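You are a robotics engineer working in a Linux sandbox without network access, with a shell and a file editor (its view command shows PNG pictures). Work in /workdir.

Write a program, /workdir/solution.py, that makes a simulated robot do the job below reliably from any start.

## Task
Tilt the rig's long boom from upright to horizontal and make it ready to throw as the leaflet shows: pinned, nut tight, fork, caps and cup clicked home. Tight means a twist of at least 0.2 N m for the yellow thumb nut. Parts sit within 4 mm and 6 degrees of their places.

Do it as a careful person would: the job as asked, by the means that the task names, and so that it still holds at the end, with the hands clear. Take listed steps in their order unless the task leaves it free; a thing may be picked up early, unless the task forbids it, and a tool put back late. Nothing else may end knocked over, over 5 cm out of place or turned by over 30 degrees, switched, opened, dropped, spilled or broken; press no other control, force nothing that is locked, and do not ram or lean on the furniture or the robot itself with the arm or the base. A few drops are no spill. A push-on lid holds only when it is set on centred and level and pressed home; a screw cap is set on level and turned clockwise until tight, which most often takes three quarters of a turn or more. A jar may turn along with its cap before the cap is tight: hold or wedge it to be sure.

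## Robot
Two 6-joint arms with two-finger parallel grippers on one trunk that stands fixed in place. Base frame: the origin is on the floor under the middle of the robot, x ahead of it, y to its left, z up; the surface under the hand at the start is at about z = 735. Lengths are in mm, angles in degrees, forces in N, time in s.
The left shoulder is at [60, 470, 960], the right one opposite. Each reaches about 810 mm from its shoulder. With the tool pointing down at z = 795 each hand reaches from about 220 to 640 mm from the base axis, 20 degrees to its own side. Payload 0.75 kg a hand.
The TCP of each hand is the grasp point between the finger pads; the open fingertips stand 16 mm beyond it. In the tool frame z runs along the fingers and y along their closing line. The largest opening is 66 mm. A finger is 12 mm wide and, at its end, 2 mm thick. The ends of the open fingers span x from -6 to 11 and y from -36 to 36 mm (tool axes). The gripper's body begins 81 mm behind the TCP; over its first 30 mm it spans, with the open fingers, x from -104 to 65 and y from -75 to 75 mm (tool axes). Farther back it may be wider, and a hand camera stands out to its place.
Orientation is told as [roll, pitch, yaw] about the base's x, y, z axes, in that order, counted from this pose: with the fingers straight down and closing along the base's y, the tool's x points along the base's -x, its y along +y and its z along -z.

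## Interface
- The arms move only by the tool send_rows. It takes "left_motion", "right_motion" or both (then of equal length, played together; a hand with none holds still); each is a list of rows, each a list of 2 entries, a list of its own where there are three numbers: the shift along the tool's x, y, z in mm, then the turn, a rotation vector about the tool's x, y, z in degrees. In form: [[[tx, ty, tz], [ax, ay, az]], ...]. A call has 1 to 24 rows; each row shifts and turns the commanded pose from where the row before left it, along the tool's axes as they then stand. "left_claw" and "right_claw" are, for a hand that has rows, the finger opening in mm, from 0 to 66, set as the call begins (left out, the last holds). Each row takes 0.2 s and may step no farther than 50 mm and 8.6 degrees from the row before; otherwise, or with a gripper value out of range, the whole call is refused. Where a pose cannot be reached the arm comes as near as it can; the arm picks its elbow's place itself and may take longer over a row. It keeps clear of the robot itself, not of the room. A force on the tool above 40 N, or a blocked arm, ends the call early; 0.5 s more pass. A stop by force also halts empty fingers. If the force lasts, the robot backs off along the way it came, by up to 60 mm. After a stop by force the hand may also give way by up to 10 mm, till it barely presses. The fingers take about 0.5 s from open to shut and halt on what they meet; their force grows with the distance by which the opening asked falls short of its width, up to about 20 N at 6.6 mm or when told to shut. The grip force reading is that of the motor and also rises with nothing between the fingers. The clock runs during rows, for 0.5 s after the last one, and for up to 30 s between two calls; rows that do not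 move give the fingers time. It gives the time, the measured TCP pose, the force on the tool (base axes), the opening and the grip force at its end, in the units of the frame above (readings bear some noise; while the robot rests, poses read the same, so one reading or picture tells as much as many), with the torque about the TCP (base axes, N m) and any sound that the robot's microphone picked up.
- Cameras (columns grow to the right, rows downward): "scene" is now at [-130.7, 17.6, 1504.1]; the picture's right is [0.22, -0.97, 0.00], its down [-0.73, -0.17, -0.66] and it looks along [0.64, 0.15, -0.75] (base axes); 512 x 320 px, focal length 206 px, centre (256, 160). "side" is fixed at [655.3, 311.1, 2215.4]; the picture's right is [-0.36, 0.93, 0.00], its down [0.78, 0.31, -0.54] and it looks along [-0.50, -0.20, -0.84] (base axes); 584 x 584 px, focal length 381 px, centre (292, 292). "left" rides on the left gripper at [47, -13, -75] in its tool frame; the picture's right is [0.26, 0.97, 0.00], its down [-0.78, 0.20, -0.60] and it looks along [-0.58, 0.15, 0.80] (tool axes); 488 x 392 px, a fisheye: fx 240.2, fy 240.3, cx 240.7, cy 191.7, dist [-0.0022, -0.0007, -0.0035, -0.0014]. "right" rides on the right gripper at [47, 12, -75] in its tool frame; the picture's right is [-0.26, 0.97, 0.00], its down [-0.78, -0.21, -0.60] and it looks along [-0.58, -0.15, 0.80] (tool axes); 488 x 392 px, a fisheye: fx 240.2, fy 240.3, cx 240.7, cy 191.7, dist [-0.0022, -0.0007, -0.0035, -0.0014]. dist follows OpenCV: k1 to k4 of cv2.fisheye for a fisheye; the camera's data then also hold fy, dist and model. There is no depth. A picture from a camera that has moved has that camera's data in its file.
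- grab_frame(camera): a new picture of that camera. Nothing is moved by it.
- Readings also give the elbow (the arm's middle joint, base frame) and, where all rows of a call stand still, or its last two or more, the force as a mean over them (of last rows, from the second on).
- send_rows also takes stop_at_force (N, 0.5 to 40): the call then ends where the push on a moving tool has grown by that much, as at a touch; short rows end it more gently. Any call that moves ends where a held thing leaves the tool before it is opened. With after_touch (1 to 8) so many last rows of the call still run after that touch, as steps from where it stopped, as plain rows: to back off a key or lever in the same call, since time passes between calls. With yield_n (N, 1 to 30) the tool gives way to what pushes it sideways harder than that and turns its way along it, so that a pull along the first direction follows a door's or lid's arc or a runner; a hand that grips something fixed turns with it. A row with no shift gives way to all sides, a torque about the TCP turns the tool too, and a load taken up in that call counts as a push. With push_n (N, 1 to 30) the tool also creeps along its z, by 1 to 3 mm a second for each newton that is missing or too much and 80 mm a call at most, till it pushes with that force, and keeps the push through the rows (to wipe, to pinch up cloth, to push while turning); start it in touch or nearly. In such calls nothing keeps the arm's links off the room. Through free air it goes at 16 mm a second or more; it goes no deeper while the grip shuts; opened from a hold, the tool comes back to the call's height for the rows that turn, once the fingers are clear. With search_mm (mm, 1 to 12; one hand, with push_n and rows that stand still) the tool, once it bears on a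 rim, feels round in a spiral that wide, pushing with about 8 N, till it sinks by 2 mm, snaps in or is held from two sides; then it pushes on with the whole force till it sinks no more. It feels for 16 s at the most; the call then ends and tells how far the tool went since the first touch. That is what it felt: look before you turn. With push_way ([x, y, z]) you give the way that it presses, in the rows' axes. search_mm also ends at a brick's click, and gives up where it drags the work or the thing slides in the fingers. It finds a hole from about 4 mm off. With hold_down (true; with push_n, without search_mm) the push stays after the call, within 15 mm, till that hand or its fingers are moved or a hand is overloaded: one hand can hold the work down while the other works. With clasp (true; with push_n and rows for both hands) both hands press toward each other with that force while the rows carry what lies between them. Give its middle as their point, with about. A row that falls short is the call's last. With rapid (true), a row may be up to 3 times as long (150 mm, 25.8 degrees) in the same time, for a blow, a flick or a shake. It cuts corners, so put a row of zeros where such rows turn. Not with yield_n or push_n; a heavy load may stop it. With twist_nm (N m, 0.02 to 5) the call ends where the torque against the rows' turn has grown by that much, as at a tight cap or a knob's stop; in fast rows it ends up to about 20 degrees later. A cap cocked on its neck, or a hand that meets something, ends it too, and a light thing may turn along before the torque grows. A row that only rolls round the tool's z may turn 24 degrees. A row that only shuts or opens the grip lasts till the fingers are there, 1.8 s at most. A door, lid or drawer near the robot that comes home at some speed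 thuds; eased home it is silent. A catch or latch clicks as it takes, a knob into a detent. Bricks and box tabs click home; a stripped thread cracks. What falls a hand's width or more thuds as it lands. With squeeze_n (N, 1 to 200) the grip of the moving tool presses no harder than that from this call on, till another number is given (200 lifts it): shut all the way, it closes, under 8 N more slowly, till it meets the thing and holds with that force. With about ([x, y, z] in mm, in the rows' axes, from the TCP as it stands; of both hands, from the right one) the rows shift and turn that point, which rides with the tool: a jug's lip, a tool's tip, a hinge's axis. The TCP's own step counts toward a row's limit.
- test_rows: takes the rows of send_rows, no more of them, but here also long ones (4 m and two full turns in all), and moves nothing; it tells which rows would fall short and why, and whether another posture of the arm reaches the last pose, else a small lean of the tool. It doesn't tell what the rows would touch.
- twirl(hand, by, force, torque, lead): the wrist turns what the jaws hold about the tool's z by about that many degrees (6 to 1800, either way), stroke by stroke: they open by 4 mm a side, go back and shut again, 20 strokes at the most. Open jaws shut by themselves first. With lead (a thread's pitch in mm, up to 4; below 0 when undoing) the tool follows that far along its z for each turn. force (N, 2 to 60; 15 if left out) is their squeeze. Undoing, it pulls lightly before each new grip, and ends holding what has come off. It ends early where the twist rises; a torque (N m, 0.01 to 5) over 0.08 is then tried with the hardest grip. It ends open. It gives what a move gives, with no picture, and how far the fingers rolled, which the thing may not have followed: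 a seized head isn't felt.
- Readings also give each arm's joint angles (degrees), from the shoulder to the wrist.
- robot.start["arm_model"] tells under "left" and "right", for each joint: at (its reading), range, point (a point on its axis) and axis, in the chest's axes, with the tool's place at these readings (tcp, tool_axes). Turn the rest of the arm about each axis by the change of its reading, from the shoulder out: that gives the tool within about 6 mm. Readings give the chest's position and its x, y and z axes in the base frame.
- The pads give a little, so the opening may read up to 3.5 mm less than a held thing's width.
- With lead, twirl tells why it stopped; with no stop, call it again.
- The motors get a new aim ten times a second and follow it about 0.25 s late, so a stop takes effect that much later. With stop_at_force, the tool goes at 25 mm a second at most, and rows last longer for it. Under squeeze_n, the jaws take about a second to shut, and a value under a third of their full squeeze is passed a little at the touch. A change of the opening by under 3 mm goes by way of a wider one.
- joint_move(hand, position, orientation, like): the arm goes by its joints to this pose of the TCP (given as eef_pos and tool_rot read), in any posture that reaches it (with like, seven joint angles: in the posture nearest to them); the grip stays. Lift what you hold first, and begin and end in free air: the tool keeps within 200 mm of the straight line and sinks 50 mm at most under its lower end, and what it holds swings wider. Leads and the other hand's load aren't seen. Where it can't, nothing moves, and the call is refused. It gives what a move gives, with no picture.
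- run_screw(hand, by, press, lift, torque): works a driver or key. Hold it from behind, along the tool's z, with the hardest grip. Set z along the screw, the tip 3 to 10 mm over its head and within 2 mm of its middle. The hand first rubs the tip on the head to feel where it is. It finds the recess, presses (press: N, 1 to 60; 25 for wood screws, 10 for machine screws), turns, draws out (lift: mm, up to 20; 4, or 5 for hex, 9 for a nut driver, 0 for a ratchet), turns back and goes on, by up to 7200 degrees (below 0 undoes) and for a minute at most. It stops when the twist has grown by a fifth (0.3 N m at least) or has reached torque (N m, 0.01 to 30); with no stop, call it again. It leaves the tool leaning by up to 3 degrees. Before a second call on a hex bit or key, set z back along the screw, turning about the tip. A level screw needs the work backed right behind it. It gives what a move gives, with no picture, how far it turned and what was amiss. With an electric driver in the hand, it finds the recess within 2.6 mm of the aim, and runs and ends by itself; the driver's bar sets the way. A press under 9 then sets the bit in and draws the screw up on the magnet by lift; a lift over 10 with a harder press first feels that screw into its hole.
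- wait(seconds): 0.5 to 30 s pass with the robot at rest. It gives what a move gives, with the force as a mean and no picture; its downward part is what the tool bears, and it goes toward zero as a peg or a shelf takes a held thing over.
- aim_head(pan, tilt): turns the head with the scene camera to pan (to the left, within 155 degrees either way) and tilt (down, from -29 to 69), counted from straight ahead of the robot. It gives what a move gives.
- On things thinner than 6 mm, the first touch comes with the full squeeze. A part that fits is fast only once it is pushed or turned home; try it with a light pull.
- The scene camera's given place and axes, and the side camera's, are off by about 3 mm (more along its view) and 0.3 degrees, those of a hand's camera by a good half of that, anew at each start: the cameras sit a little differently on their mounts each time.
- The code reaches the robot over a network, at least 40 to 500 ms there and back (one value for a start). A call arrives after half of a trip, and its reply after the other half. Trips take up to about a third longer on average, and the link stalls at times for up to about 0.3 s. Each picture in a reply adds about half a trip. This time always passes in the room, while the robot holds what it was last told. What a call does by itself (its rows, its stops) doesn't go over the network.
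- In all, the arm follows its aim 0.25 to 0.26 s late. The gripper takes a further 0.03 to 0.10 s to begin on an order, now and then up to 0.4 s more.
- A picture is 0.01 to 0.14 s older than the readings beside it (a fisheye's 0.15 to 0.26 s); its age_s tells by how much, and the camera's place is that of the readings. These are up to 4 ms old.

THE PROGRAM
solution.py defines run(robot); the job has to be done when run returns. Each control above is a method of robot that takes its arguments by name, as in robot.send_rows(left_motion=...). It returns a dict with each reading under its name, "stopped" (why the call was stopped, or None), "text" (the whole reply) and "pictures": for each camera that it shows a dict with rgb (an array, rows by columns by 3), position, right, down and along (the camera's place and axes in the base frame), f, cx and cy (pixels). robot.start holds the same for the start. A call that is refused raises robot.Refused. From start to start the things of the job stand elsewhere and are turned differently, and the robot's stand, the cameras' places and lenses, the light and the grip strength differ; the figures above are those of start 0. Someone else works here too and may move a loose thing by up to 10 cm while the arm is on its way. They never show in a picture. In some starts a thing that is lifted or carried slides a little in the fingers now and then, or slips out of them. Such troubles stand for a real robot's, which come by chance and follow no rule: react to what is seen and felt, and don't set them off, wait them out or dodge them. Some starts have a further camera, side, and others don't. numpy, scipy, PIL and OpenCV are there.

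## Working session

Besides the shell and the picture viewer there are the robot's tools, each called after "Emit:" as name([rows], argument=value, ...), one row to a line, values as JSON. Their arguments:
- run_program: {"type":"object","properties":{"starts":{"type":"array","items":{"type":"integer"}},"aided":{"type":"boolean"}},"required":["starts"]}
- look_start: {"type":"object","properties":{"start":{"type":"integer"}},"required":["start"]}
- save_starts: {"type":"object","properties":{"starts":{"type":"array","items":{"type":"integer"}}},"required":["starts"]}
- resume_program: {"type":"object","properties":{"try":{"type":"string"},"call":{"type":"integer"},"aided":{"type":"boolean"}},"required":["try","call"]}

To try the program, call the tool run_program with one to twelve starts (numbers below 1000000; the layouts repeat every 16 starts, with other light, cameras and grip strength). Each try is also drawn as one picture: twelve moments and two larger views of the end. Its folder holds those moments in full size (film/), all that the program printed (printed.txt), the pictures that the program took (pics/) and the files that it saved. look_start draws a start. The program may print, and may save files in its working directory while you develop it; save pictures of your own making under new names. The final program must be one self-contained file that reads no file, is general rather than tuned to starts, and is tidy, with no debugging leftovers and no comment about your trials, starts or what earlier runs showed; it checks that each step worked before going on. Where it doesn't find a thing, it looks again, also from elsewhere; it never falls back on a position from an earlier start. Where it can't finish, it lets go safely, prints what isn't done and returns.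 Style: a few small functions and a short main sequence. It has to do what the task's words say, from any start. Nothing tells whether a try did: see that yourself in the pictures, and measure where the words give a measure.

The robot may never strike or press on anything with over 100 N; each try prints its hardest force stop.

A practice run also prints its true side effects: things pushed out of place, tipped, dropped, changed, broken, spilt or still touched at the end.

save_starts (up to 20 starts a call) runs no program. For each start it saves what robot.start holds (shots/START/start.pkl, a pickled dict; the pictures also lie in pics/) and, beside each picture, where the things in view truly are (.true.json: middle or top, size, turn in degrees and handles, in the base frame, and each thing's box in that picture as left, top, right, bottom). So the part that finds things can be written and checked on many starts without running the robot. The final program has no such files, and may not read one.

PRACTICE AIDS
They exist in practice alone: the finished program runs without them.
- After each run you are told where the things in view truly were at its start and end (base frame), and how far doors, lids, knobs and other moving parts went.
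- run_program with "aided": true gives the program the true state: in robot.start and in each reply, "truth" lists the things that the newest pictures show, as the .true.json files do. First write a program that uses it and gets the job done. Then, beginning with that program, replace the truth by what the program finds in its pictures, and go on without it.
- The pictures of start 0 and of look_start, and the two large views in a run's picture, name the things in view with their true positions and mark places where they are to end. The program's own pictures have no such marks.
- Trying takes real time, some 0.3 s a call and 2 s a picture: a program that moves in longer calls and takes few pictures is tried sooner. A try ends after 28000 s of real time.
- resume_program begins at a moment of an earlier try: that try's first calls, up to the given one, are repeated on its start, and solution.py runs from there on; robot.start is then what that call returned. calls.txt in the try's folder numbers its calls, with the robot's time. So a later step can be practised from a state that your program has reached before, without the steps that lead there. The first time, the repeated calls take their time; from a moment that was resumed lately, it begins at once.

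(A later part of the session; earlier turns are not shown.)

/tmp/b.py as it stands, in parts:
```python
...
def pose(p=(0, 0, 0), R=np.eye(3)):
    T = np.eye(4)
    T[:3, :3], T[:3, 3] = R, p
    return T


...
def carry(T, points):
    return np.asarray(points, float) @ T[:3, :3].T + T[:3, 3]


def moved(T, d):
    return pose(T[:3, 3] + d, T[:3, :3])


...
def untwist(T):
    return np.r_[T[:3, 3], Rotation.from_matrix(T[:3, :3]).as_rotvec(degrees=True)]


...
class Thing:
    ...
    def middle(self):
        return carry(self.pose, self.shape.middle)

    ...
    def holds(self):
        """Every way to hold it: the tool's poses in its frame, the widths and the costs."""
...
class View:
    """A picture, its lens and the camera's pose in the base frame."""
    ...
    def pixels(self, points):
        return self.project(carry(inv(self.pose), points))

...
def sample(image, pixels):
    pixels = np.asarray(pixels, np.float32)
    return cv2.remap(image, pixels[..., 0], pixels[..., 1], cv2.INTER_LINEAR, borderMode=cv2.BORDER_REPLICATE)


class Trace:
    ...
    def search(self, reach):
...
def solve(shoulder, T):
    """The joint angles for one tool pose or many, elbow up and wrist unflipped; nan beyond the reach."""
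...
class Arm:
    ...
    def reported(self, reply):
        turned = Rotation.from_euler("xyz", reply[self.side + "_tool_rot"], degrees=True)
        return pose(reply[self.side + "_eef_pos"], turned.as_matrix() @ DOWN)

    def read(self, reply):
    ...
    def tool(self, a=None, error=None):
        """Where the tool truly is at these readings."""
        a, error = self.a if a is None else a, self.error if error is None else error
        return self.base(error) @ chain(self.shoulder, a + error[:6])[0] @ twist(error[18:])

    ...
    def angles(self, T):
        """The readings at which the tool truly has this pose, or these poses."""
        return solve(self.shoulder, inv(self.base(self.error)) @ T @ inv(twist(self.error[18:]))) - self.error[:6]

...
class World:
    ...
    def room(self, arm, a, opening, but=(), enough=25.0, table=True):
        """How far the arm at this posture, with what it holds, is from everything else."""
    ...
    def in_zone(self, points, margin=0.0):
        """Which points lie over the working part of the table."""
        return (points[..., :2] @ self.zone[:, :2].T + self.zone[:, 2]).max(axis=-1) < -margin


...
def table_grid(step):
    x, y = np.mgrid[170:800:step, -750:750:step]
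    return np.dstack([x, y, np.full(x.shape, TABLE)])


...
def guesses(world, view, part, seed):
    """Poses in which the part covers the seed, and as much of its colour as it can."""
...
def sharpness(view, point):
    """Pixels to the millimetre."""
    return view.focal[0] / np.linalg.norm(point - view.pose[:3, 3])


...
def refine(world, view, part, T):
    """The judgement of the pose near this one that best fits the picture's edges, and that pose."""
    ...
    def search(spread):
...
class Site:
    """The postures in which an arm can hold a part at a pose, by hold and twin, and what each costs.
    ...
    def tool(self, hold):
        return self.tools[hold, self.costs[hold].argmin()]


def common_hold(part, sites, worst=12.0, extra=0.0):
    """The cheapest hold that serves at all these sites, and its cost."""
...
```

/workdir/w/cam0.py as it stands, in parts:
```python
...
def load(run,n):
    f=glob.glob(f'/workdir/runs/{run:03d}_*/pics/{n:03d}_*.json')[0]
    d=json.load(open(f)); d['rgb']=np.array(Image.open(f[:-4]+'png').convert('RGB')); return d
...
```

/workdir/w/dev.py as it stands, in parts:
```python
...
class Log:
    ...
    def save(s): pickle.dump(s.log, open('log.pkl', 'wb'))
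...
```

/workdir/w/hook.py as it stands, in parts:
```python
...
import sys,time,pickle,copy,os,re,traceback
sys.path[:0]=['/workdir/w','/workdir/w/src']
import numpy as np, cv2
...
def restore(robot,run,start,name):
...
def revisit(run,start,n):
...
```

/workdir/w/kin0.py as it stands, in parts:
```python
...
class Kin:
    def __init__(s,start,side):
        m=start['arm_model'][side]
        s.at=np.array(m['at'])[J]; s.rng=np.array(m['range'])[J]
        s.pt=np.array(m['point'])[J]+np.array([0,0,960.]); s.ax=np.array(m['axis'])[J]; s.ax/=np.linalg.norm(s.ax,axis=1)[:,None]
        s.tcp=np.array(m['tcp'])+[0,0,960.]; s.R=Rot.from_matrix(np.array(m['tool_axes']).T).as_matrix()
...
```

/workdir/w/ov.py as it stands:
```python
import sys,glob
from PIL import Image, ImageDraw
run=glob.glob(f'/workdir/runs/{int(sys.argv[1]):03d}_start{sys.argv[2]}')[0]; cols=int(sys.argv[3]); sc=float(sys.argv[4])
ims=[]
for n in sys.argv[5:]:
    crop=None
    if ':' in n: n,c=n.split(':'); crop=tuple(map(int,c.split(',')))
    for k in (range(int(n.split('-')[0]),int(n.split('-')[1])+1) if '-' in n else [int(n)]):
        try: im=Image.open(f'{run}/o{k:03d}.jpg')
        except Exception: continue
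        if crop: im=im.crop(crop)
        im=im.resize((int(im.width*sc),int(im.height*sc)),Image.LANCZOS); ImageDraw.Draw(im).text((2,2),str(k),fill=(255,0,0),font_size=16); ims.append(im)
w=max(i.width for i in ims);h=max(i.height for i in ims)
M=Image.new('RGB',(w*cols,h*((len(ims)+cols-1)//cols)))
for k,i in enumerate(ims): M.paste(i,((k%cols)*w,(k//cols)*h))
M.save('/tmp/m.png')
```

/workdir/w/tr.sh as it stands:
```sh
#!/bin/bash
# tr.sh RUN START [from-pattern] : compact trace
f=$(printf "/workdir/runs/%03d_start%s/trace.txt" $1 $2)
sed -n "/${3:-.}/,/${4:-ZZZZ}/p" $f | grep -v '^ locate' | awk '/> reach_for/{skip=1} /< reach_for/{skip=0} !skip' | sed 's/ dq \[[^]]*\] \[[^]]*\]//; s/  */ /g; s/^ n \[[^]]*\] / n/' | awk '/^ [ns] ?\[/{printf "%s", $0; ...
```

View /tmp/m1.png

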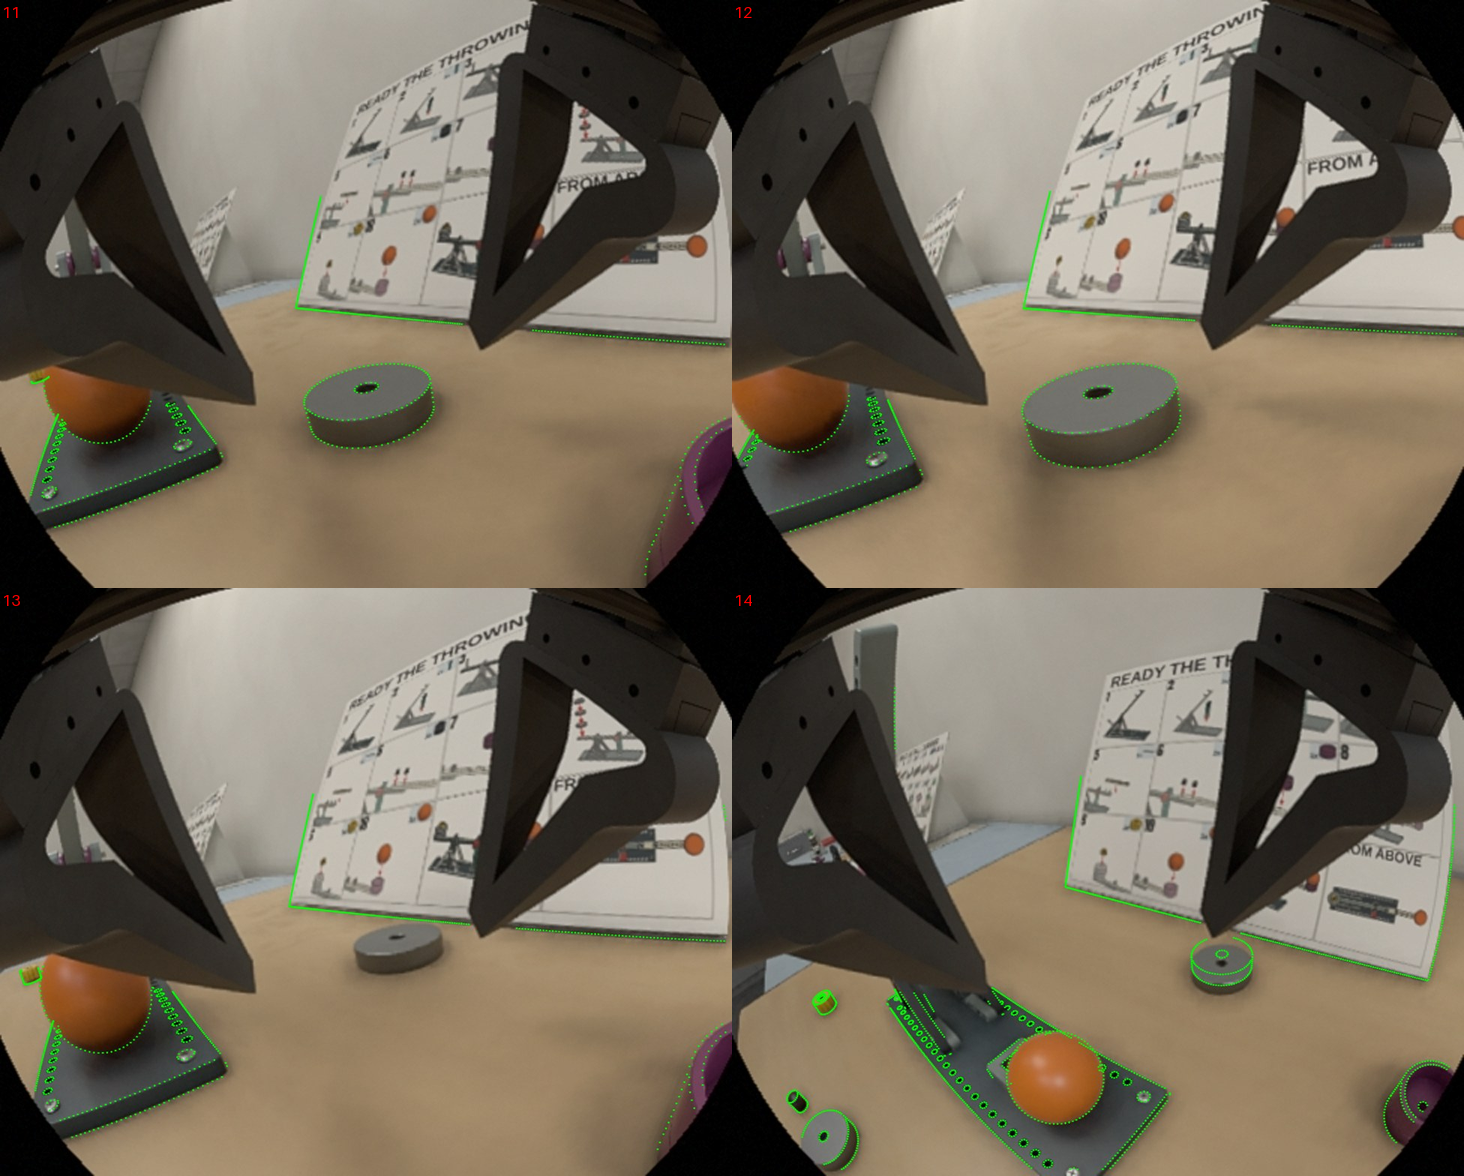

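```bash
cd /workdir/w; cat > /tmp/x.py <<'EOF'
import sys; sys.path[:0]=['/workdir/w','/workdir/w/src']
from hook import *
from h_work import *
import glob
np.set_printoptions(suppress=True,linewidth=200,precision=1)
st=pickle.load(open('/workdir/shots/0/start.pkl','rb'))
m=st['arm_model']['right']
print(m if not isinstance(m,dict) else {k:v for k,v in m.items()})
print(st['right_joint angles'])
W,_=restore(None,35,126,'v20'); print(W.arms[1].home, solve(W.arms[1].shoulder,W.arms[1].reported(st)))
mx=[]
for f in glob.glob('/workdir/runs/03[45]*/log.pkl'):
    L=pickle.load(open(f,'rb'))
    for arm in W.arms:
        A=np.array([solve(arm.shoulder,arm.reported(x[2])) for x in L[::2] if 'left_eef_pos' in x[2]]); mx.append(np.r_[A[:,1].max(),A[:,2].min(),A[:,4].min()])
print(np.max(mx,0),np.min(mx,0))
EOF
python - < /tmp/x.py; W=250 ./tr.sh 35 121 | grep '^pick\|^###\|TROUBLE\|HEARD\|STOP\|^relay' | head -60 | cut -c1-120 | paste - - 
```

```text
{'at': [52.78, 20.7, 0.0, 74.01, -0.06, 85.97, 52.73], 'range': [[-175.0, 175.0], [-104.0, 70.0], [0.0, 0.0], [2.0, 178.0], [-175.0, 175.0], [-105.0, 126.0], [-175.0, 175.0]], 'point': [[60.0, -470.0, -48.1], [60.0, -470.0, 0.0], [60.0, -470.0, 0.0], [157.8, -341.2, 259.6], [278.4, -182.5, 243.2], [338.7, -103.1, 235.0], [338.0, -104.1, 130.3]], 'axis': [[0.0, 0.0, 1.0], [-0.7963, 0.6049, 0.0], [0.0, 0.0, 0.0], [-0.7963, 0.6049, 0.0], [0.6028, 0.7937, -0.082], [-0.7964, 0.6048, -0.001], [-0.0062, -0.0099, -0.9999]], 'slides': [False, False, False, False, False, False, False], 'tcp': [337.5, -105.1, 35.3], 'tool_axes': [[-1.0, -0.0002, 0.0054], [-0.0002, 1.0, -0.0099], [-0.0054, -0.0099, -0.9999]]}
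[52.8, 20.7, 0.0, 74.0, -0.1, 86.0, 52.7]
[ -8.1 -27.3 125.8   0.   81.5  -8.1] [52.8 20.7 73.9 -0.1 86.  52.8]
[68.5 56.  41.4] [53.5 15.3 20.2]
##### bring_forward pin	relay pin 1.2 1s
relay pin 1.2 1s	##### bring_forward extension
##### bring_forward cap	##### bring_forward cap
relay cap inf 0s	relay cap inf 0s
 TROUBLE the cap was hemmed in	##### bring_forward cap
relay cap 10.1 1s	relay cap inf 0s
pick cap left [-13. -2. 20. -7. 119. 13.] [-52. 49. 81. 43. 58. 48.]	 HEARD right ['heard: snap'] None 31.3
 STOP right send_rows [39. 64. 48. 73. 45. 84.] [-1.4, -2.3, -0.1] [-0.06, -0.2, -0.32] stopped in row 2 (right hand): i	##### lower_boom
##### mount pin	relay pin 1.2 1s
pick pin right [ 0. 0. 12. 0. 165. 0.] [ 38. 44. 83. 15. 38. -43.]	pick pin left [ 0. 0. 12. 0. 165. 0.] [ -63. 50. 71. 20. 62. -103.]
##### mount extension	pick extension left [ 0. -9. 16. 110. -110. 30.] [ -62. 55. 67. -21. 34. -136.]
 STOP left send_rows [ -62. 52. 67. -20. 37. -137.] [-3.5, 4.0, 0.2] [-0.11, -0.16, 0.04] stopped in row 1 (left hand): 	 TROUBLE the left arm stopped: stopped in row 1 (left hand): the held thing left the tool; the commanded pose is now the
##### mount extension	pick extension left [ 0. -9. 16. 110. -110. 30.] [ -62. 55. 67. -22. 35. -134.]
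##### mount cap	pick cap left [ 9. 0. 16. -0. -150. -0.] [-62. 62. 52. 26. 43. 135.]
 HEARD left ['heard: snap'] None 13.8	 HEARD left ['heard: pop'] None 13.8
##### click_home	 HEARD right ['heard: snap'] 0.0 36.1
##### mount cap	relay cap inf 0s
 TROUBLE the cap is out of reach	##### mount cap
relay cap inf 0s	 TROUBLE the cap is out of reach
##### mount cap	relay cap 5.4 2s
pick cap left [ -9. -4. 23. -5. 135. 12.] [-55. 44. 102. 80. 43. 41.]	 HEARD left ['heard: snap'] None 13.9
##### mount cup	pick cup right [ 6. 0. 16. -0. -150. -0.] [ 58. 62. 52. 23. 38. 139.]
 HEARD right ['heard: snap'] None 43.9	##### mount disc
pick disc left [ 7. 0. 17. -0. -165. -0.] [-34. 36. 102. -17. 49. -60.]	##### mount disc
pick disc left [ 7. 0. 17. -0. -165. -0.] [ -55. 56. 61. -11. 56. -121.]	 STOP left send_rows [-23. 44. 60. -9. 86. -49.] [0.9, 0.8, 4.0] [0.0, -0.1, -0.01] stopped in row 2 (left hand): it san
##### mount disc	pick disc left [ 7. 0. 17. -0. -165. -0.] [ -9. 56. 60. -11. 73. -54.]
 STOP left send_rows [-21. 38. 69. -14. 78. -74.] [-7.6, 2.6, -1.3] [-0.01, -0.26, 0.02] stopped in row 2 (left hand): i	##### mount nut
pick nut left [ 7. 0. 19. -0. -165. -0.] [-29. 24. 127. -7. 44. -20.]	##### tighten
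##### mount ball	pick ball right [ 5. 0. 4. -0. -165. -0.] [20. 45. 80. 8. 67. 15.]
##### stand_back	
```

```bash
cd /workdir/w; grep '^pick cap\|^###\|TROUBLE\|^look.*cap' ../runs/035_start121/trace.txt | sed 's/  */ /g; s/for.*ext[^ ]* [^ ]* //; s/ cup.*//' | sed -n '14,48p' | cut -c1-130; grep -h '^pick cap' ../runs/031_start41/trace.txt ../runs/033_start105/trace.txt;  cat > /tmp/x.py <<'EOF'
import sys; sys.path[:0]=['/workdir/w','/workdir/w/src']
from hook import *
from h_work import *
np.set_printoptions(suppress=True,linewidth=200,precision=1)
for run,s,v in ((35,121,'v9'),(33,105,'v10'),(31,41,'v10')):
  W,_=restore(None,run,s,v)
  cap=min(W.parts[3:5],key=lambda p:np.linalg.norm(p.middle()-(458,158,742)))
  print(s,carry(inv(W.rig.pose),cap.middle()),cap.pose[2])
  for arm in W.arms:
    site=Site(W,arm,cap,cap.pose); h,c=common_hold(cap,[site],100)
    print(arm.side,c,None if h is None else (untwist(cap.holds[0][h]),arm.angles(site.tool(h)),W.room(arm,arm.angles(site.tool(h)),35,[cap],table=False)))
EOF
python - < /tmp/x.py; python ov.py 35 121 2 0.75 8-11
```

```text
 TROUBLE the cap was hemmed in
##### bring_forward cap
pick cap left [-13. -2. 20. -7. 119. 13.] [-52. 49. 81. 43. 58. 48.]
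look left 10 3.0s [-56. 44. 81. 40. 63. 49.] cap* 0.21:1
look left 11 3.7s [-54. 46. 82. 42. 59. 49.] cap* 0.34:2
 TROUBLE the cap has moved
##### bring_forward cap
look left 12 3.4s [-43. 24. 92. 4. 71. 71.] cap 0.86:0 cap* 0.24:2
look left 13 2.8s [-39. 18. 99. -11. 40. -9.] cap 0.86:0 cap* 0.33:1
 TROUBLE the cap is out of reach
##### bring_forward cap
look left 14 3.8s [-50. 26. 92. 24. 55. -88.] cap 0.86:0 cap* 0.31:2
look left 15 3.1s [-36. 22. 101. 9. 45. -18.] cap 0.86:0 cap* 0.26:2
 TROUBLE the cap is out of reach
##### bring_forward cap
look left 16 6.2s [-46. 25. 99. 25. 44. -71.] cap 0.86:0 cap* 0.39:2
look left 17 4.5s [-50. 26. 98. 32. 54. -87.] cap 0.86:0 cap* 0.43:1
 TROUBLE the cap is out of reach
##### bring_forward cap
look left 18 4.0s [-46. 18. 109. 30. 33. -68.] cap 0.86:0 cap* 0.35:1
look left 19 2.8s [-50. 22. 97. 29. 52. -73.] cap 0.86:0 cap* 0.40:1
 TROUBLE the cap is out of reach
##### bring_forward cap
look left 20 3.6s [-53. 23. 101. 34. 38. -69.] cap* 0.66:1 cap* 0.30:0
look left 21 4.1s [-41. 17. 109. 9. 41. -70.] cap 0.66:1 cap* 0.32:1
 TROUBLE the cap is out of reach
##### bring_forward
##### bring_forward disc
##### bring_forward disc
##### bring_forward disc
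look left 22 3.5s [-27. 20. 107. 13. 42. 33.] cap 0.66:1 cap 0.32:1
##### bring_forward nut
##### bring_forward ball
##### mount fork
##### lower_boom
pick cap left [   9.    0.   16.   -0. -150.   -0.] [-60.  61.  55.  22.  39. 145.]
pick cap left [-14.   0.   9.   0.  75.   0.] [-43.  42.  88.  19.  41. -54.]
pick cap left [-14.   0.   9.   0.  75.   0.] [-43.  42.  89.  19.  41. -54.]
pick cap left [ 14.   7.  -0.  16. -74.  12.] [-41.  39.  96.  13.  30. 112.]
pick cap left [  12.    0.   14.   -0. -135.   -0.] [-53.  42. 104.  87.  38.  51.]
pick cap left [   9.    0.   16.   -0. -150.   -0.] [-61.  62.  53.  26.  43. 136.]
pick cap left [   9.    0.   16.   -0. -150.   -0.] [-58.  50.  78.  39.  35. 111.]
pick cap left [   9.    0.   16.   -0. -150.   -0.] [-48.  40. 100.  54.  29.  90.]
121 [-51.  -17.1   7.4] [  0.    1.    0.  742.4]
left inf None
right inf None
105 [-50.6 -16.7   7. ] [  0.   0.   1. 735.]
left 2.1318126627327167 (array([ -2.1,   0. ,  20.1,   0. , 150. ,   0. ]), array([-47.2,  39.9,  98.9,  52.1,  30.3, -87.6]), np.float64(1.8060278863235197))
right inf None
41 [-50.1 -19.2   7.4] [  0.    1.    0.  742.4]
left 3.079373936542792 (array([  6.2,   0. ,  -4.2,   0. , -45. ,   0. ]), array([-52. ,  41.6, 107.1,  95.3,  33.8,  48.5]), np.float64(1.2872083734300546))
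right inf None
```

View /tmp/m.png

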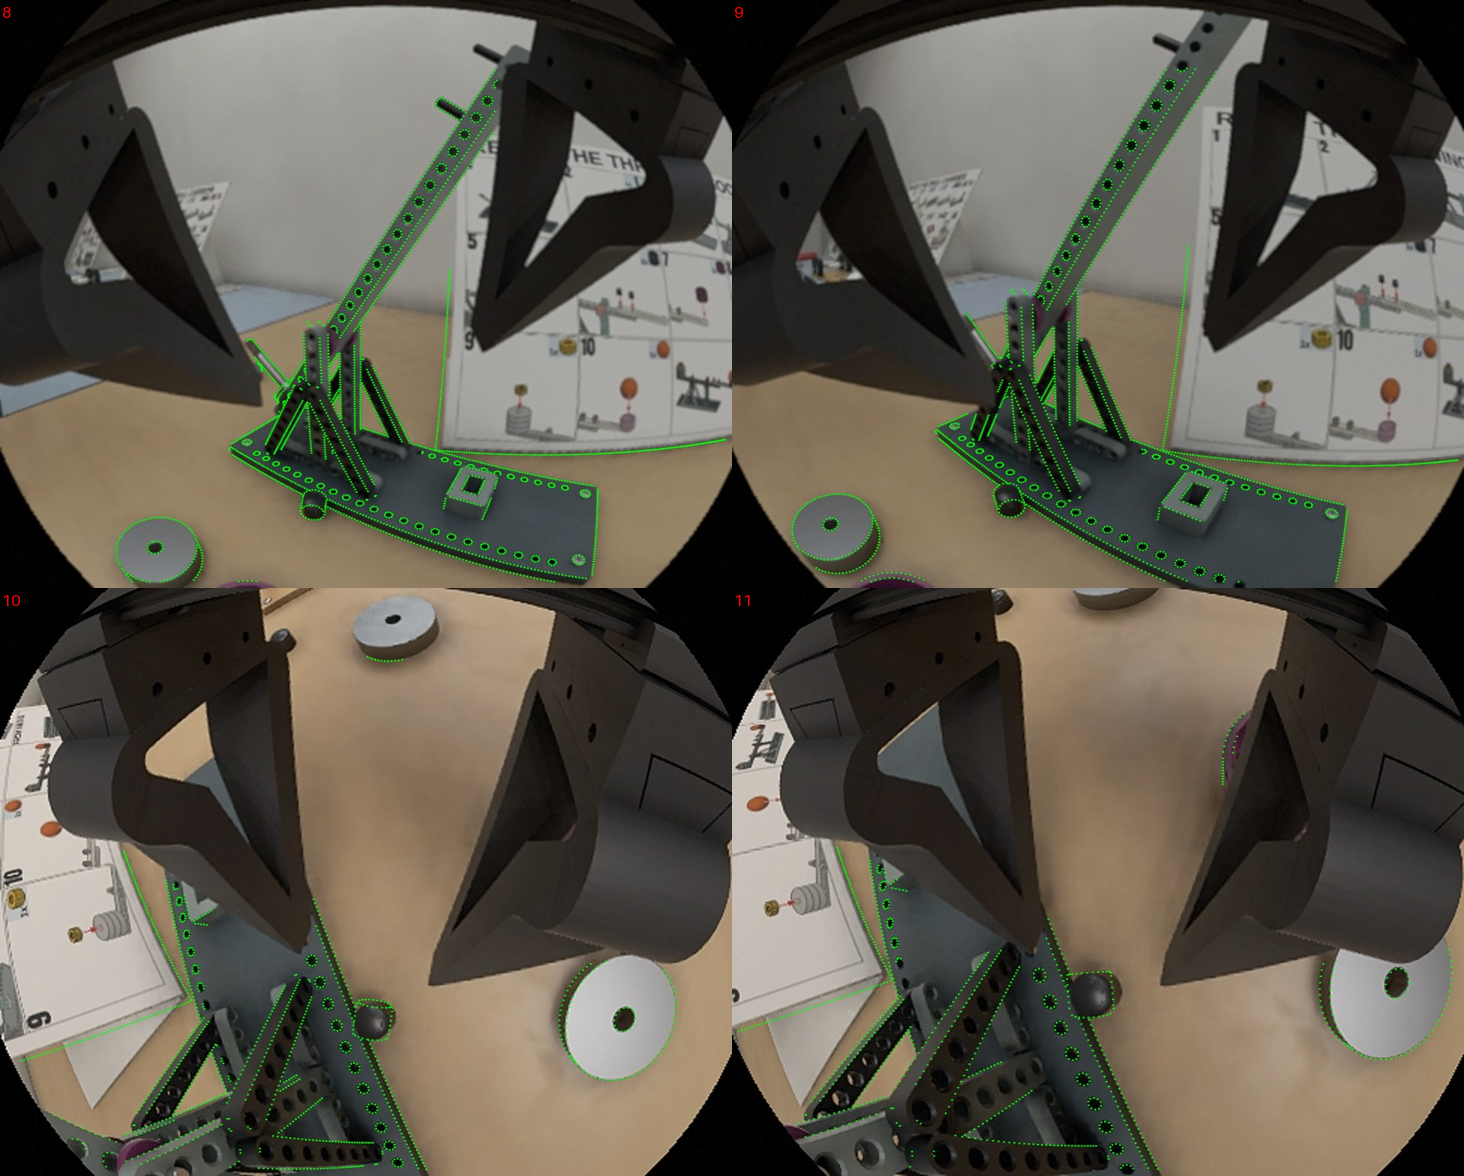

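```bash
cd /workdir/w; cat > /tmp/x.py <<'EOF'
import sys; sys.path[:0]=['/workdir/w','/workdir/w/src']
from hook import *
from h_work import *
np.set_printoptions(suppress=True,linewidth=200,precision=1)
for n in (5,7,8,9,10,11,12,13,14,16,18):
    W,arm=revisit(35,121,n); v=arm.view
    cap=W.parts[4]; cap.pose=None; cap.merit=0
    seed=carry(W.rig.pose,(-50.6,-16.7,7))
    out=[]
    for T in [pose(seed-7*Z)]+guesses(W,v,cap,seed):
        q,sh,ex,T2=refine(W,v,cap,T)
        out.append('%s q%.2f s%.2f e%.0f d%.1f'%('U' if T2[2,2]>.9 else 'S',q,sh,ex,np.linalg.norm(carry(T2,cap.shape.middle)-seed)))
    print(n,'%.1f'%sharpness(v,seed),' | '.join(out))
print()
for n in (3,4,10):
    W,arm=revisit(35,118,n); v=arm.view
    cap=W.parts[4]; W2,_=restore(None,35,118,'v6'); T=W2.parts[4].pose
    print(n,carry(inv(W.rig.pose),W2.parts[4].middle()),T[2,2],refine(W,v,cap,T)[:3],sharpness(v,T[:3,3]),W.gap(cap.shape,moved(T,2*Z),[cap],10,False))
EOF
python - < /tmp/x.py; sed -n '/^class View/,/^class Trace/p' src/c_vision.py
```

```text
5 0.6 U q0.70 s1.00 e3 d0.7 | U q0.35 s0.86 e1 d8.0 | S q0.54 s0.93 e2 d5.8 | S q0.47 s0.98 e1 d5.6 | S q0.66 s0.93 e2 d1.9
7 0.7 U q0.72 s1.00 e3 d0.5 | U q0.43 s0.82 e1 d8.6 | S q0.61 s0.91 e2 d2.3 | S q0.50 s0.75 e2 d9.0 | S q0.53 s0.74 e1 d8.6
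8 1.0 U q0.62 s1.00 e4 d0.3 | U q0.37 s0.89 e2 d7.6 | S q0.37 s1.00 e1 d5.1 | S q0.44 s1.00 e2 d3.7 | S q0.51 s1.00 e2 d2.2
9 1.2 U q0.66 s1.00 e5 d0.6 | U q0.27 s0.88 e1 d7.0 | S q0.68 s1.00 e5 d0.8 | S q0.40 s0.91 e2 d4.6 | S q0.52 s1.00 e3 d1.8
10 1.6 U q0.79 s1.00 e9 d0.2 | U q0.21 s1.00 e1 d8.5 | S q0.20 s0.98 e0 d9.3 | S q0.28 s0.93 e2 d9.2
11 2.0 U q0.81 s1.00 e11 d0.2 | U q0.24 s1.00 e1 d6.0 | S q0.65 s1.00 e6 d2.0 | S q0.21 s1.00 e1 d6.9 | S q0.33 s1.00 e2 d5.7
12 1.0 U q0.81 s1.00 e6 d0.1 | U q0.22 s0.88 e0 d8.4 | S q0.38 s1.00 e1 d2.9 | S q0.30 s0.93 e1 d6.4 | S q0.64 s1.00 e4 d1.5
13 1.0 U q0.77 s1.00 e6 d0.2 | U q0.27 s1.00 e1 d8.4 | S q0.34 s0.85 e1 d7.8 | S q0.31 s0.88 e1 d7.7
14 1.1 U q0.70 s1.00 e6 d0.1 | S q0.32 s0.95 e1 d9.6 | S q0.25 s0.95 e1 d7.6 | S q0.31 s0.93 e1 d9.2
16 1.3 U q0.75 s1.00 e7 d0.2
18 1.1 U q0.75 s1.00 e6 d0.1 | S q0.27 s0.95 e1 d8.6 | S q0.20 s0.82 e1 d9.1

3 [ 25.6 -11.3  15. ] 1.0 (np.float64(0.7020747692956828), np.float64(0.4418604651162791), np.float64(1.4443919007937207)) 0.7761419735579116 -2.816622590509513
4 [ 25.6 -11.3  15. ] 1.0 (np.float64(0.8055156915487557), np.float64(0.5116279069767442), np.float64(2.0917595666170277)) 0.7910769226538369 -2.816622590509513
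10 [ 25.6 -11.3  15. ] 1.0 (np.float64(0.19676993681144275), np.float64(0.6744186046511628), np.float64(0.1759842894039405)) 0.9272146701632031 -2.816622590509513
class View:
    """A picture, its lens and the camera's pose in the base frame."""

    def __init__(self, picture):
        self.rgb = np.asarray(picture["rgb"], np.float32)
        self.smooth = cv2.GaussianBlur(self.rgb, (0, 0), 0.6)
        self.focal = np.array([picture["f"], picture.get("fy", picture["f"])], float)
        self.centre = np.array([picture["cx"], picture["cy"]], float) - 0.5
        self.dist = picture.get("dist")
        axes = Rotation.from_matrix(np.array([picture["right"], picture["down"], picture["along"]]).T)
        self.pose = pose(picture["position"], axes.as_matrix())
        self.fingers, self.tints = [], {}
        lit = cv2.morphologyEx((self.smooth.max(axis=2) > 5).astype(np.uint8), cv2.MORPH_CLOSE, np.ones((9, 9), np.uint8))
        self.usable = cv2.erode(lit, np.ones((9, 9), np.uint8), borderValue=0) > 0

    def bent(self, theta):
        return theta * (1 + sum(k * theta ** (2 * i + 2) for i, k in enumerate(self.dist)))

    def project(self, points):
        """Pixels of points given in the camera's frame."""
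        if self.dist is None:
            return points[..., :2] / np.maximum(points[..., 2:], 1e-3) * self.focal + self.centre
        r = np.maximum(np.hypot(points[..., 0], points[..., 1]), 1e-9)
        scale = self.bent(np.minimum(np.arctan2(r, points[..., 2]), 1.6)) / r
        return points[..., :2] * scale[..., None] * self.focal + self.centre

    def pixels(self, points):
        return self.project(carry(inv(self.pose), points))

    def rays(self, pixels):
        """Directions in the base frame."""
        flat = (np.asarray(pixels, float) - self.centre) / self.focal
        r = np.maximum(np.linalg.norm(flat, axis=-1, keepdims=True), 1e-9)
        theta = np.arctan(r) if self.dist is None else r
        for _ in range(0 if self.dist is None else 4):
            theta = theta + r - self.bent(np.minimum(theta, 1.4)) - np.maximum(theta - 1.4, 0)
        return np.concatenate([flat / r * np.sin(theta), np.cos(theta)], axis=-1) @ self.pose[:3, :3].T

    def on_level(self, pixels, height):
        rays = self.rays(pixels)
        return self.pose[:3, 3] + rays * (height - self.pose[2, 3]) / np.minimum(rays[..., 2:], -1e-3)

    def inside(self, pixels):
        col, row = np.round(pixels).astype(int).T
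        rows, cols = self.usable.shape
        return (col >= 0) & (col < cols) & (row >= 0) & (row < rows) & self.usable[np.clip(row, 0, rows - 1), np.clip(col, 0, cols - 1)]

    def open_to(self, points, blockers=()):
        """Which points, in the camera's frame, show in the picture; blockers are shapes with poses in that frame."""
        seen = self.inside(self.project(points)) & (points[:, 2] > 1)
        for shape, T, grow in list(blockers) + self.fingers:
            if seen.any():
                back = inv(T)
                seen[seen] = ~shape.hides(back[:3, 3], carry(back, points[seen]), grow)
        return seen

    def hues(self):
        """Each pixel's colour and lightness, balanced on the table's wood."""
        grid = np.mgrid[4:self.rgb.shape[1]:6, 4:self.rgb.shape[0]:6].reshape(2, -1).T
        ground, (red, green, blue) = self.on_level(grid, TABLE), self.smooth[grid[:, 1], grid[:, 0]].T
        wood = (ground[:, 0] > 220) & (ground[:, 0] < 750) & (np.abs(ground[:, 1] + 100) < 600) & (green > 45)
        wood &= (red > 1.2 * blue) & (red < 2.6 * blue) & (red > green) & (red < 1.5 * green)
        white = np.median(np.c_[red, green, blue][wood], axis=0) if wood.sum() > 20 else np.array([190, 155, 112])
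        level = np.log(self.smooth * (np.array([200, 165, 120]) / white).astype(np.float32) + 12)
        return level[..., ::2] - level[..., 1:2], level.mean(axis=2) - 5.136

    def tint(self, colour):
        """How much each pixel has this colour rather than the table's, from 0 to 1."""
        if colour not in self.tints:
            hue, light = self.hues
            way = np.subtract(colour, WOOD, dtype=np.float32)
            span = np.linalg.norm(way)
            off = hue - np.float32(WOOD)
            along, across = off @ way / span ** 2, off @ (way[::-1] * np.float32([1, -1])) / span
            if colour == BLACK:
                tint = np.clip((-0.5 - light) / 0.5, 0, 1) * np.exp(-(across / 0.18) ** 4)
            elif colour in (GREY, WHITE):
                tint = np.interp(along, (0.15, 0.75, 1.45, 1.85), (0, 1, 1, 0)) * np.exp(-(across / 0.09) ** 4)
                tint *= np.interp(light, (-1.6, -1.2, 0.22, 0.36) if colour == GREY else (-0.75, -0.1, 2, 3), (0, 1, 1, 0.7))
            else:
                tint = np.clip(1.4 * along - 0.1, 0, 1) * np.exp(-(across / (0.08 + 0.25 * span * np.maximum(along, 0))) ** 4)
            if colour in GLARE:
                tint = np.maximum(tint, np.exp(-(np.linalg.norm(hue - GLARE[colour], axis=2) / 0.09) ** 4))
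            self.tints[colour] = tint.astype(np.float32)
        return self.tints[colour]

    def odd(self):
        """How unlike the table's wood each pixel is, from 0 to 1."""
        hue, light = self.hues
        off = hue - np.float32(WOOD)
        return np.clip(np.maximum(np.linalg.norm(off, axis=2) / 0.12 - 0.6, -light / 0.2 - 3), 0, 1)

    def free(self):
        """The pixels that the hand leaves free."""
        free = self.usable.copy()
        for shape, T, _ in self.fingers:
            free &= ~self.outline(shape, self.pose @ T, 2)
        return free

    def outline(self, shape, T, grow=0):
        """The pixels that a shape at pose T in the base frame covers."""
        mask = np.zeros(self.usable.shape, np.uint8)
        for cloud in shape.clouds:
            points = carry(inv(self.pose) @ T, cloud)
            pixels = self.project(points[points[:, 2] > 0.1 * np.abs(points[:, :2]).max(axis=1)])
            if len(pixels) > 2:
                cv2.fillConvexPoly(mask, cv2.convexHull(np.round(pixels * 8).astype(np.int32)), 1, shift=3)
        return cv2.dilate(mask, np.ones((2 * grow + 1,) * 2, np.uint8)) > 0


def sample(image, pixels):
    pixels = np.asarray(pixels, np.float32)
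    return cv2.remap(image, pixels[..., 0], pixels[..., 1], cv2.INTER_LINEAR, borderMode=cv2.BORDER_REPLICATE)


class Trace:
```

```bash
cd /workdir/w; cat > /tmp/x.py <<'EOF'
import sys; sys.path[:0]=['/workdir/w','/workdir/w/src']
from hook import *
from h_work import *
import json,glob
from PIL import Image
np.set_printoptions(suppress=True,linewidth=200,precision=0)
tiles=[]
for run,s in ((35,102),(35,113),(35,116),(35,109),(35,117),(35,130)):
    W,_=restore(None,run,s,'v5')
    L=pickle.load(open(f'/workdir/runs/{run:03d}_start{s}/log.pkl','rb'))
    P=[x[2]['pictures'] for x in L if x[0]=='grab_frame' and x[1]['camera']=='scene'][-1]
    if isinstance(P,str): P=pickle.load(open(f'/workdir/runs/{run:03d}_start{s}/{P}','rb'))
    v=View(P['scene']); g=table_grid(2)
    im=sample(v.rgb,v.pixels(g)).clip(0,255).astype(np.uint8)
    odd=sample(v.odd(),v.pixels(g))>0.5
    e=odd^(cv2.erode(odd.astype(np.uint8),np.ones((3,3)))>0); im[e]=(255,0,255)
    z=W.in_zone(g)&(np.linalg.norm(g-W.rig.pose[:3,3],axis=2)<W.range); e=z^(cv2.erode(z.astype(np.uint8),np.ones((3,3)))>0); im[e]=(0,255,0)
    tiles.append(im[::-1,::-1])
Image.fromarray(np.vstack([np.hstack(tiles[i:i+2]) for i in (0,2,4)])).save('/tmp/m.png')
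seen={}
for f in glob.glob('/workdir/shots/0/**/*.true.json',recursive=True):
    d=json.load(open(f)); 
    for t in (d if isinstance(d,list) else d.get('things',d)): seen[str({k:v for k,v in t.items() if k in('name','middle','top','size')})]=1
for k in seen: print(k)
EOF
python - < /tmp/x.py | cut -c1-130
```

```text
{'name': 'trigger pin', 'size': [18.0, 60.0, 18.0]}
{'name': 'boom extension', 'size': [157.0, 18.0, 18.0]}
{'name': 'throwing ball', 'size': [52.0, 52.0, 52.0]}
{'name': 'counterweight disc', 'size': [50.0, 50.0, 12.0]}
{'name': 'fork post', 'size': [18.0, 32.0, 111.0]}
{'name': 'locking cap', 'size': [15.0, 15.0, 14.0]}
{'name': 'ball cup', 'size': [46.0, 46.0, 24.0]}
{'name': 'yellow thumb nut', 'size': [26.0, 26.0, 15.0]}
{'name': 'rig boom'}
{'name': 'boom leaflet', 'size': [420.0, 193.0, 265.0]}
```

View /tmp/m.png

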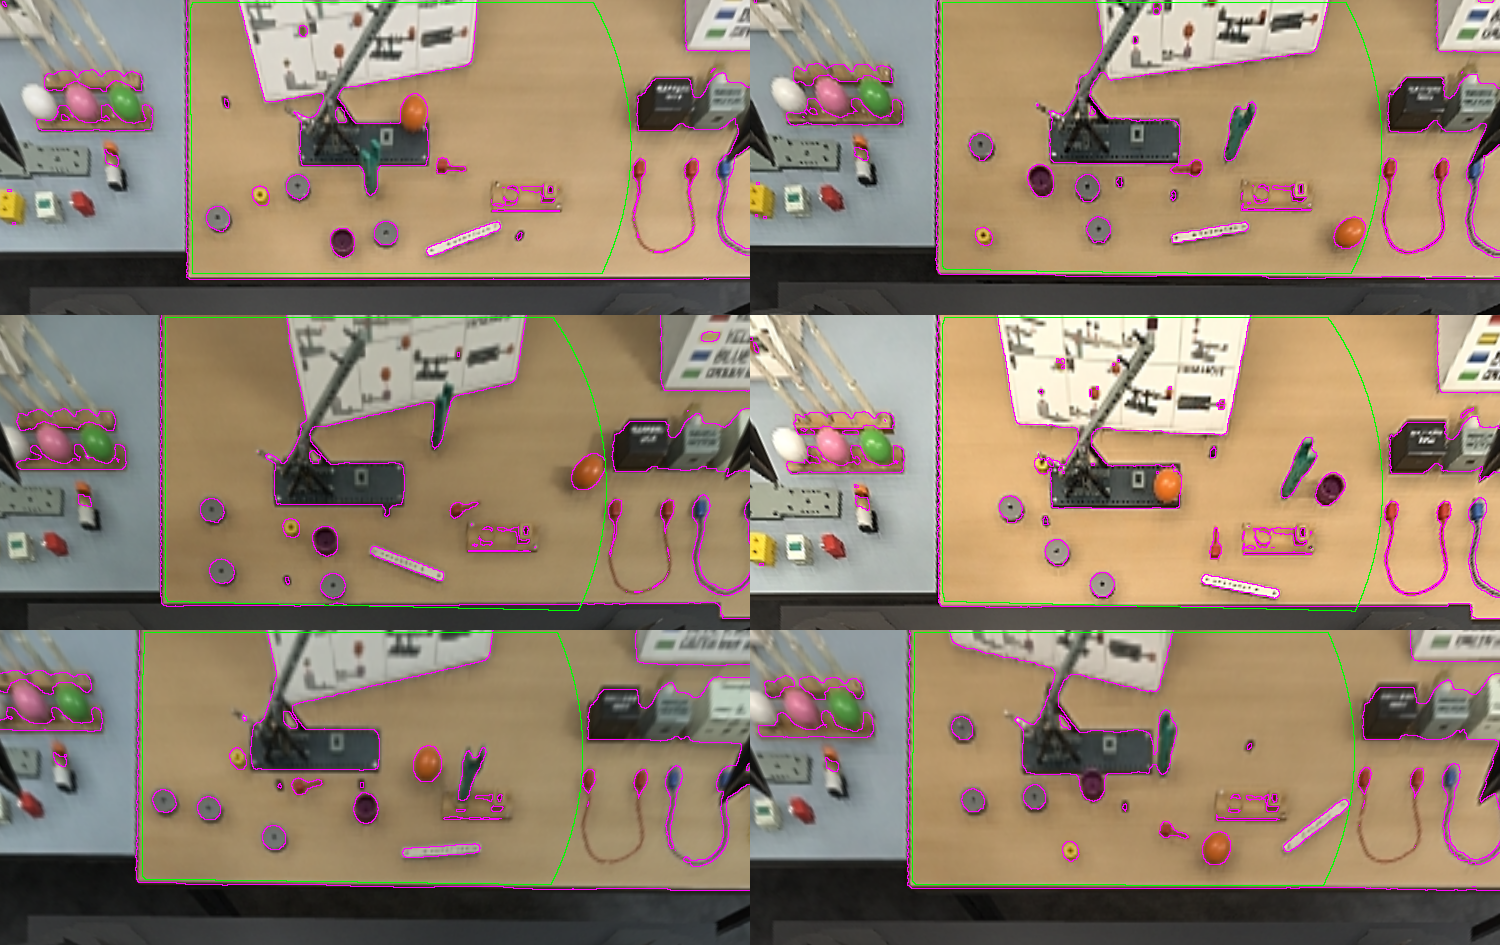

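```bash
cd /workdir/w; cat > /tmp/x.py <<'EOF'
import sys; sys.path[:0]=['/workdir/w','/workdir/w/src']
import pickle,glob,re,numpy as np
from h_work import *
np.set_printoptions(suppress=True,linewidth=200,precision=0)
K=kit()
for d in sorted(glob.glob('/workdir/runs/03[1345]_start*')):
    lines=open(d+'/trace.txt').read().split('\n'); last=None; looks=[]
    for i,l in enumerate(lines):
        m=re.match(r'look \w+ (\d+) ',l)
        if m: looks.append(int(m.group(1)))
        if l.startswith('pick'): n0=looks[-1]; k0=len(looks)
        m=re.search(r'TROUBLE the (\w+) (has moved|is not where)',l)
        if m:
            nxt=None; seen=False
            for l2 in lines[i:]:
                seen|=l2.startswith('pick')
                mm=re.match(r'look \w+ (\d+) ',l2)
                if mm and seen: nxt=int(mm.group(1)); break
            try: A,B=[pickle.load(open(f'{d}/cp_v{n}.pkl','rb'))['things'] for n in (n0+1,nxt)]
            except Exception as e: continue
            for j,p in enumerate(K):
                if p.name==m.group(1) and A[j][0] is not None and B[j][0] is not None:
                    a,b=carry(A[j][0],p.shape.middle),carry(B[j][0],p.shape.middle)
                    if np.linalg.norm(a-b)>15: print(d[-12:],p.name,'look',len(looks)-k0,a,b-a,'%.0f'%np.linalg.norm(a-b),'yaw %.0f'%untwist(B[j][0]@inv(A[j][0]))[5],'reach %.0f'%min(np.hypot(b[0]-60,b[1]-s) for s in (470,-470)))
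EOF
python - < /tmp/x.py
```

```text
/031_start33 extension look 1 [ 328. -176.  744.] [56. 22.  0.] 60 yaw -152 reach 452
/031_start33 extension look 1 [ 384. -154.  744.] [-14.  17.   0.] 22 yaw 180 reach 455
/031_start33 extension look 2 [ 370. -137.  744.] [ 12. -15.   0.] 19 yaw 0 reach 452
/031_start33 extension look 2 [ 382. -152.  744.] [-12.  15.   0.] 20 yaw 0 reach 455
/031_start33 extension look 1 [ 370. -137.  744.] [ 12. -15.   0.] 20 yaw -0 reach 452
/031_start45 disc look 1 [327. 132. 741.] [-47. -24.   0.] 53 yaw 0 reach 423
/031_start51 extension look 1 [ 298. -153.  744.] [-18.  86.  -3.] 88 yaw 5 reach 460
/031_start56 disc look 1 [375.  20. 741.] [-72.  59.   0.] 93 yaw 2 reach 460
/031_start58 fork look 1 [ 346. -259.  744.] [ 45. -77.   0.] 89 yaw -13 reach 357
/031_start68 pin look 1 [ 414. -187.  744.] [52. -1.  0.] 52 yaw 1 reach 494
033_start101 pin look 1 [478. 132. 744.] [-71. -22.   0.] 75 yaw 0 reach 500
033_start105 cap look 1 [433. -78. 742.] [ 5. 94.  0.] 94 yaw -0 reach 591
/033_start86 extension look 1 [ 308. -184.  744.] [ 4. 62. -3.] 63 yaw 0 reach 430
/033_start95 extension look 1 [ 337. -159.  744.] [  3. -94.   0.] 94 yaw 1 reach 354
/033_start98 disc look 1 [455. 291. 741.] [-83.  14.   0.] 84 yaw 1 reach 354
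/033_start99 disc look 1 [368.  44. 741.] [-35.  38.   0.] 52 yaw -10 reach 474
034_start104 extension look 1 [ 269. -192.  744.] [  8. -52.   0.] 53 yaw 5 reach 313
/034_start38 cap look 1 [584. 298. 742.] [62. 12.  0.] 63 yaw -0 reach 608
035_start111 disc look 1 [445. 336. 741.] [52. 11.  0.] 53 yaw 6 reach 453
035_start112 cap look 1 [400. 254. 742.] [64. 18.  0.] 67 yaw 6 reach 450
035_start115 disc look 1 [369.  50. 741.] [-80.   7.   0.] 80 yaw 12 reach 472
035_start126 disc look 1 [607. -28. 741.] [55. 38.  0.] 67 yaw 2 reach 758
035_start130 pin look 1 [ 387. -101.  744.] [86. 24.  0.] 89 yaw -2 reach 570
```

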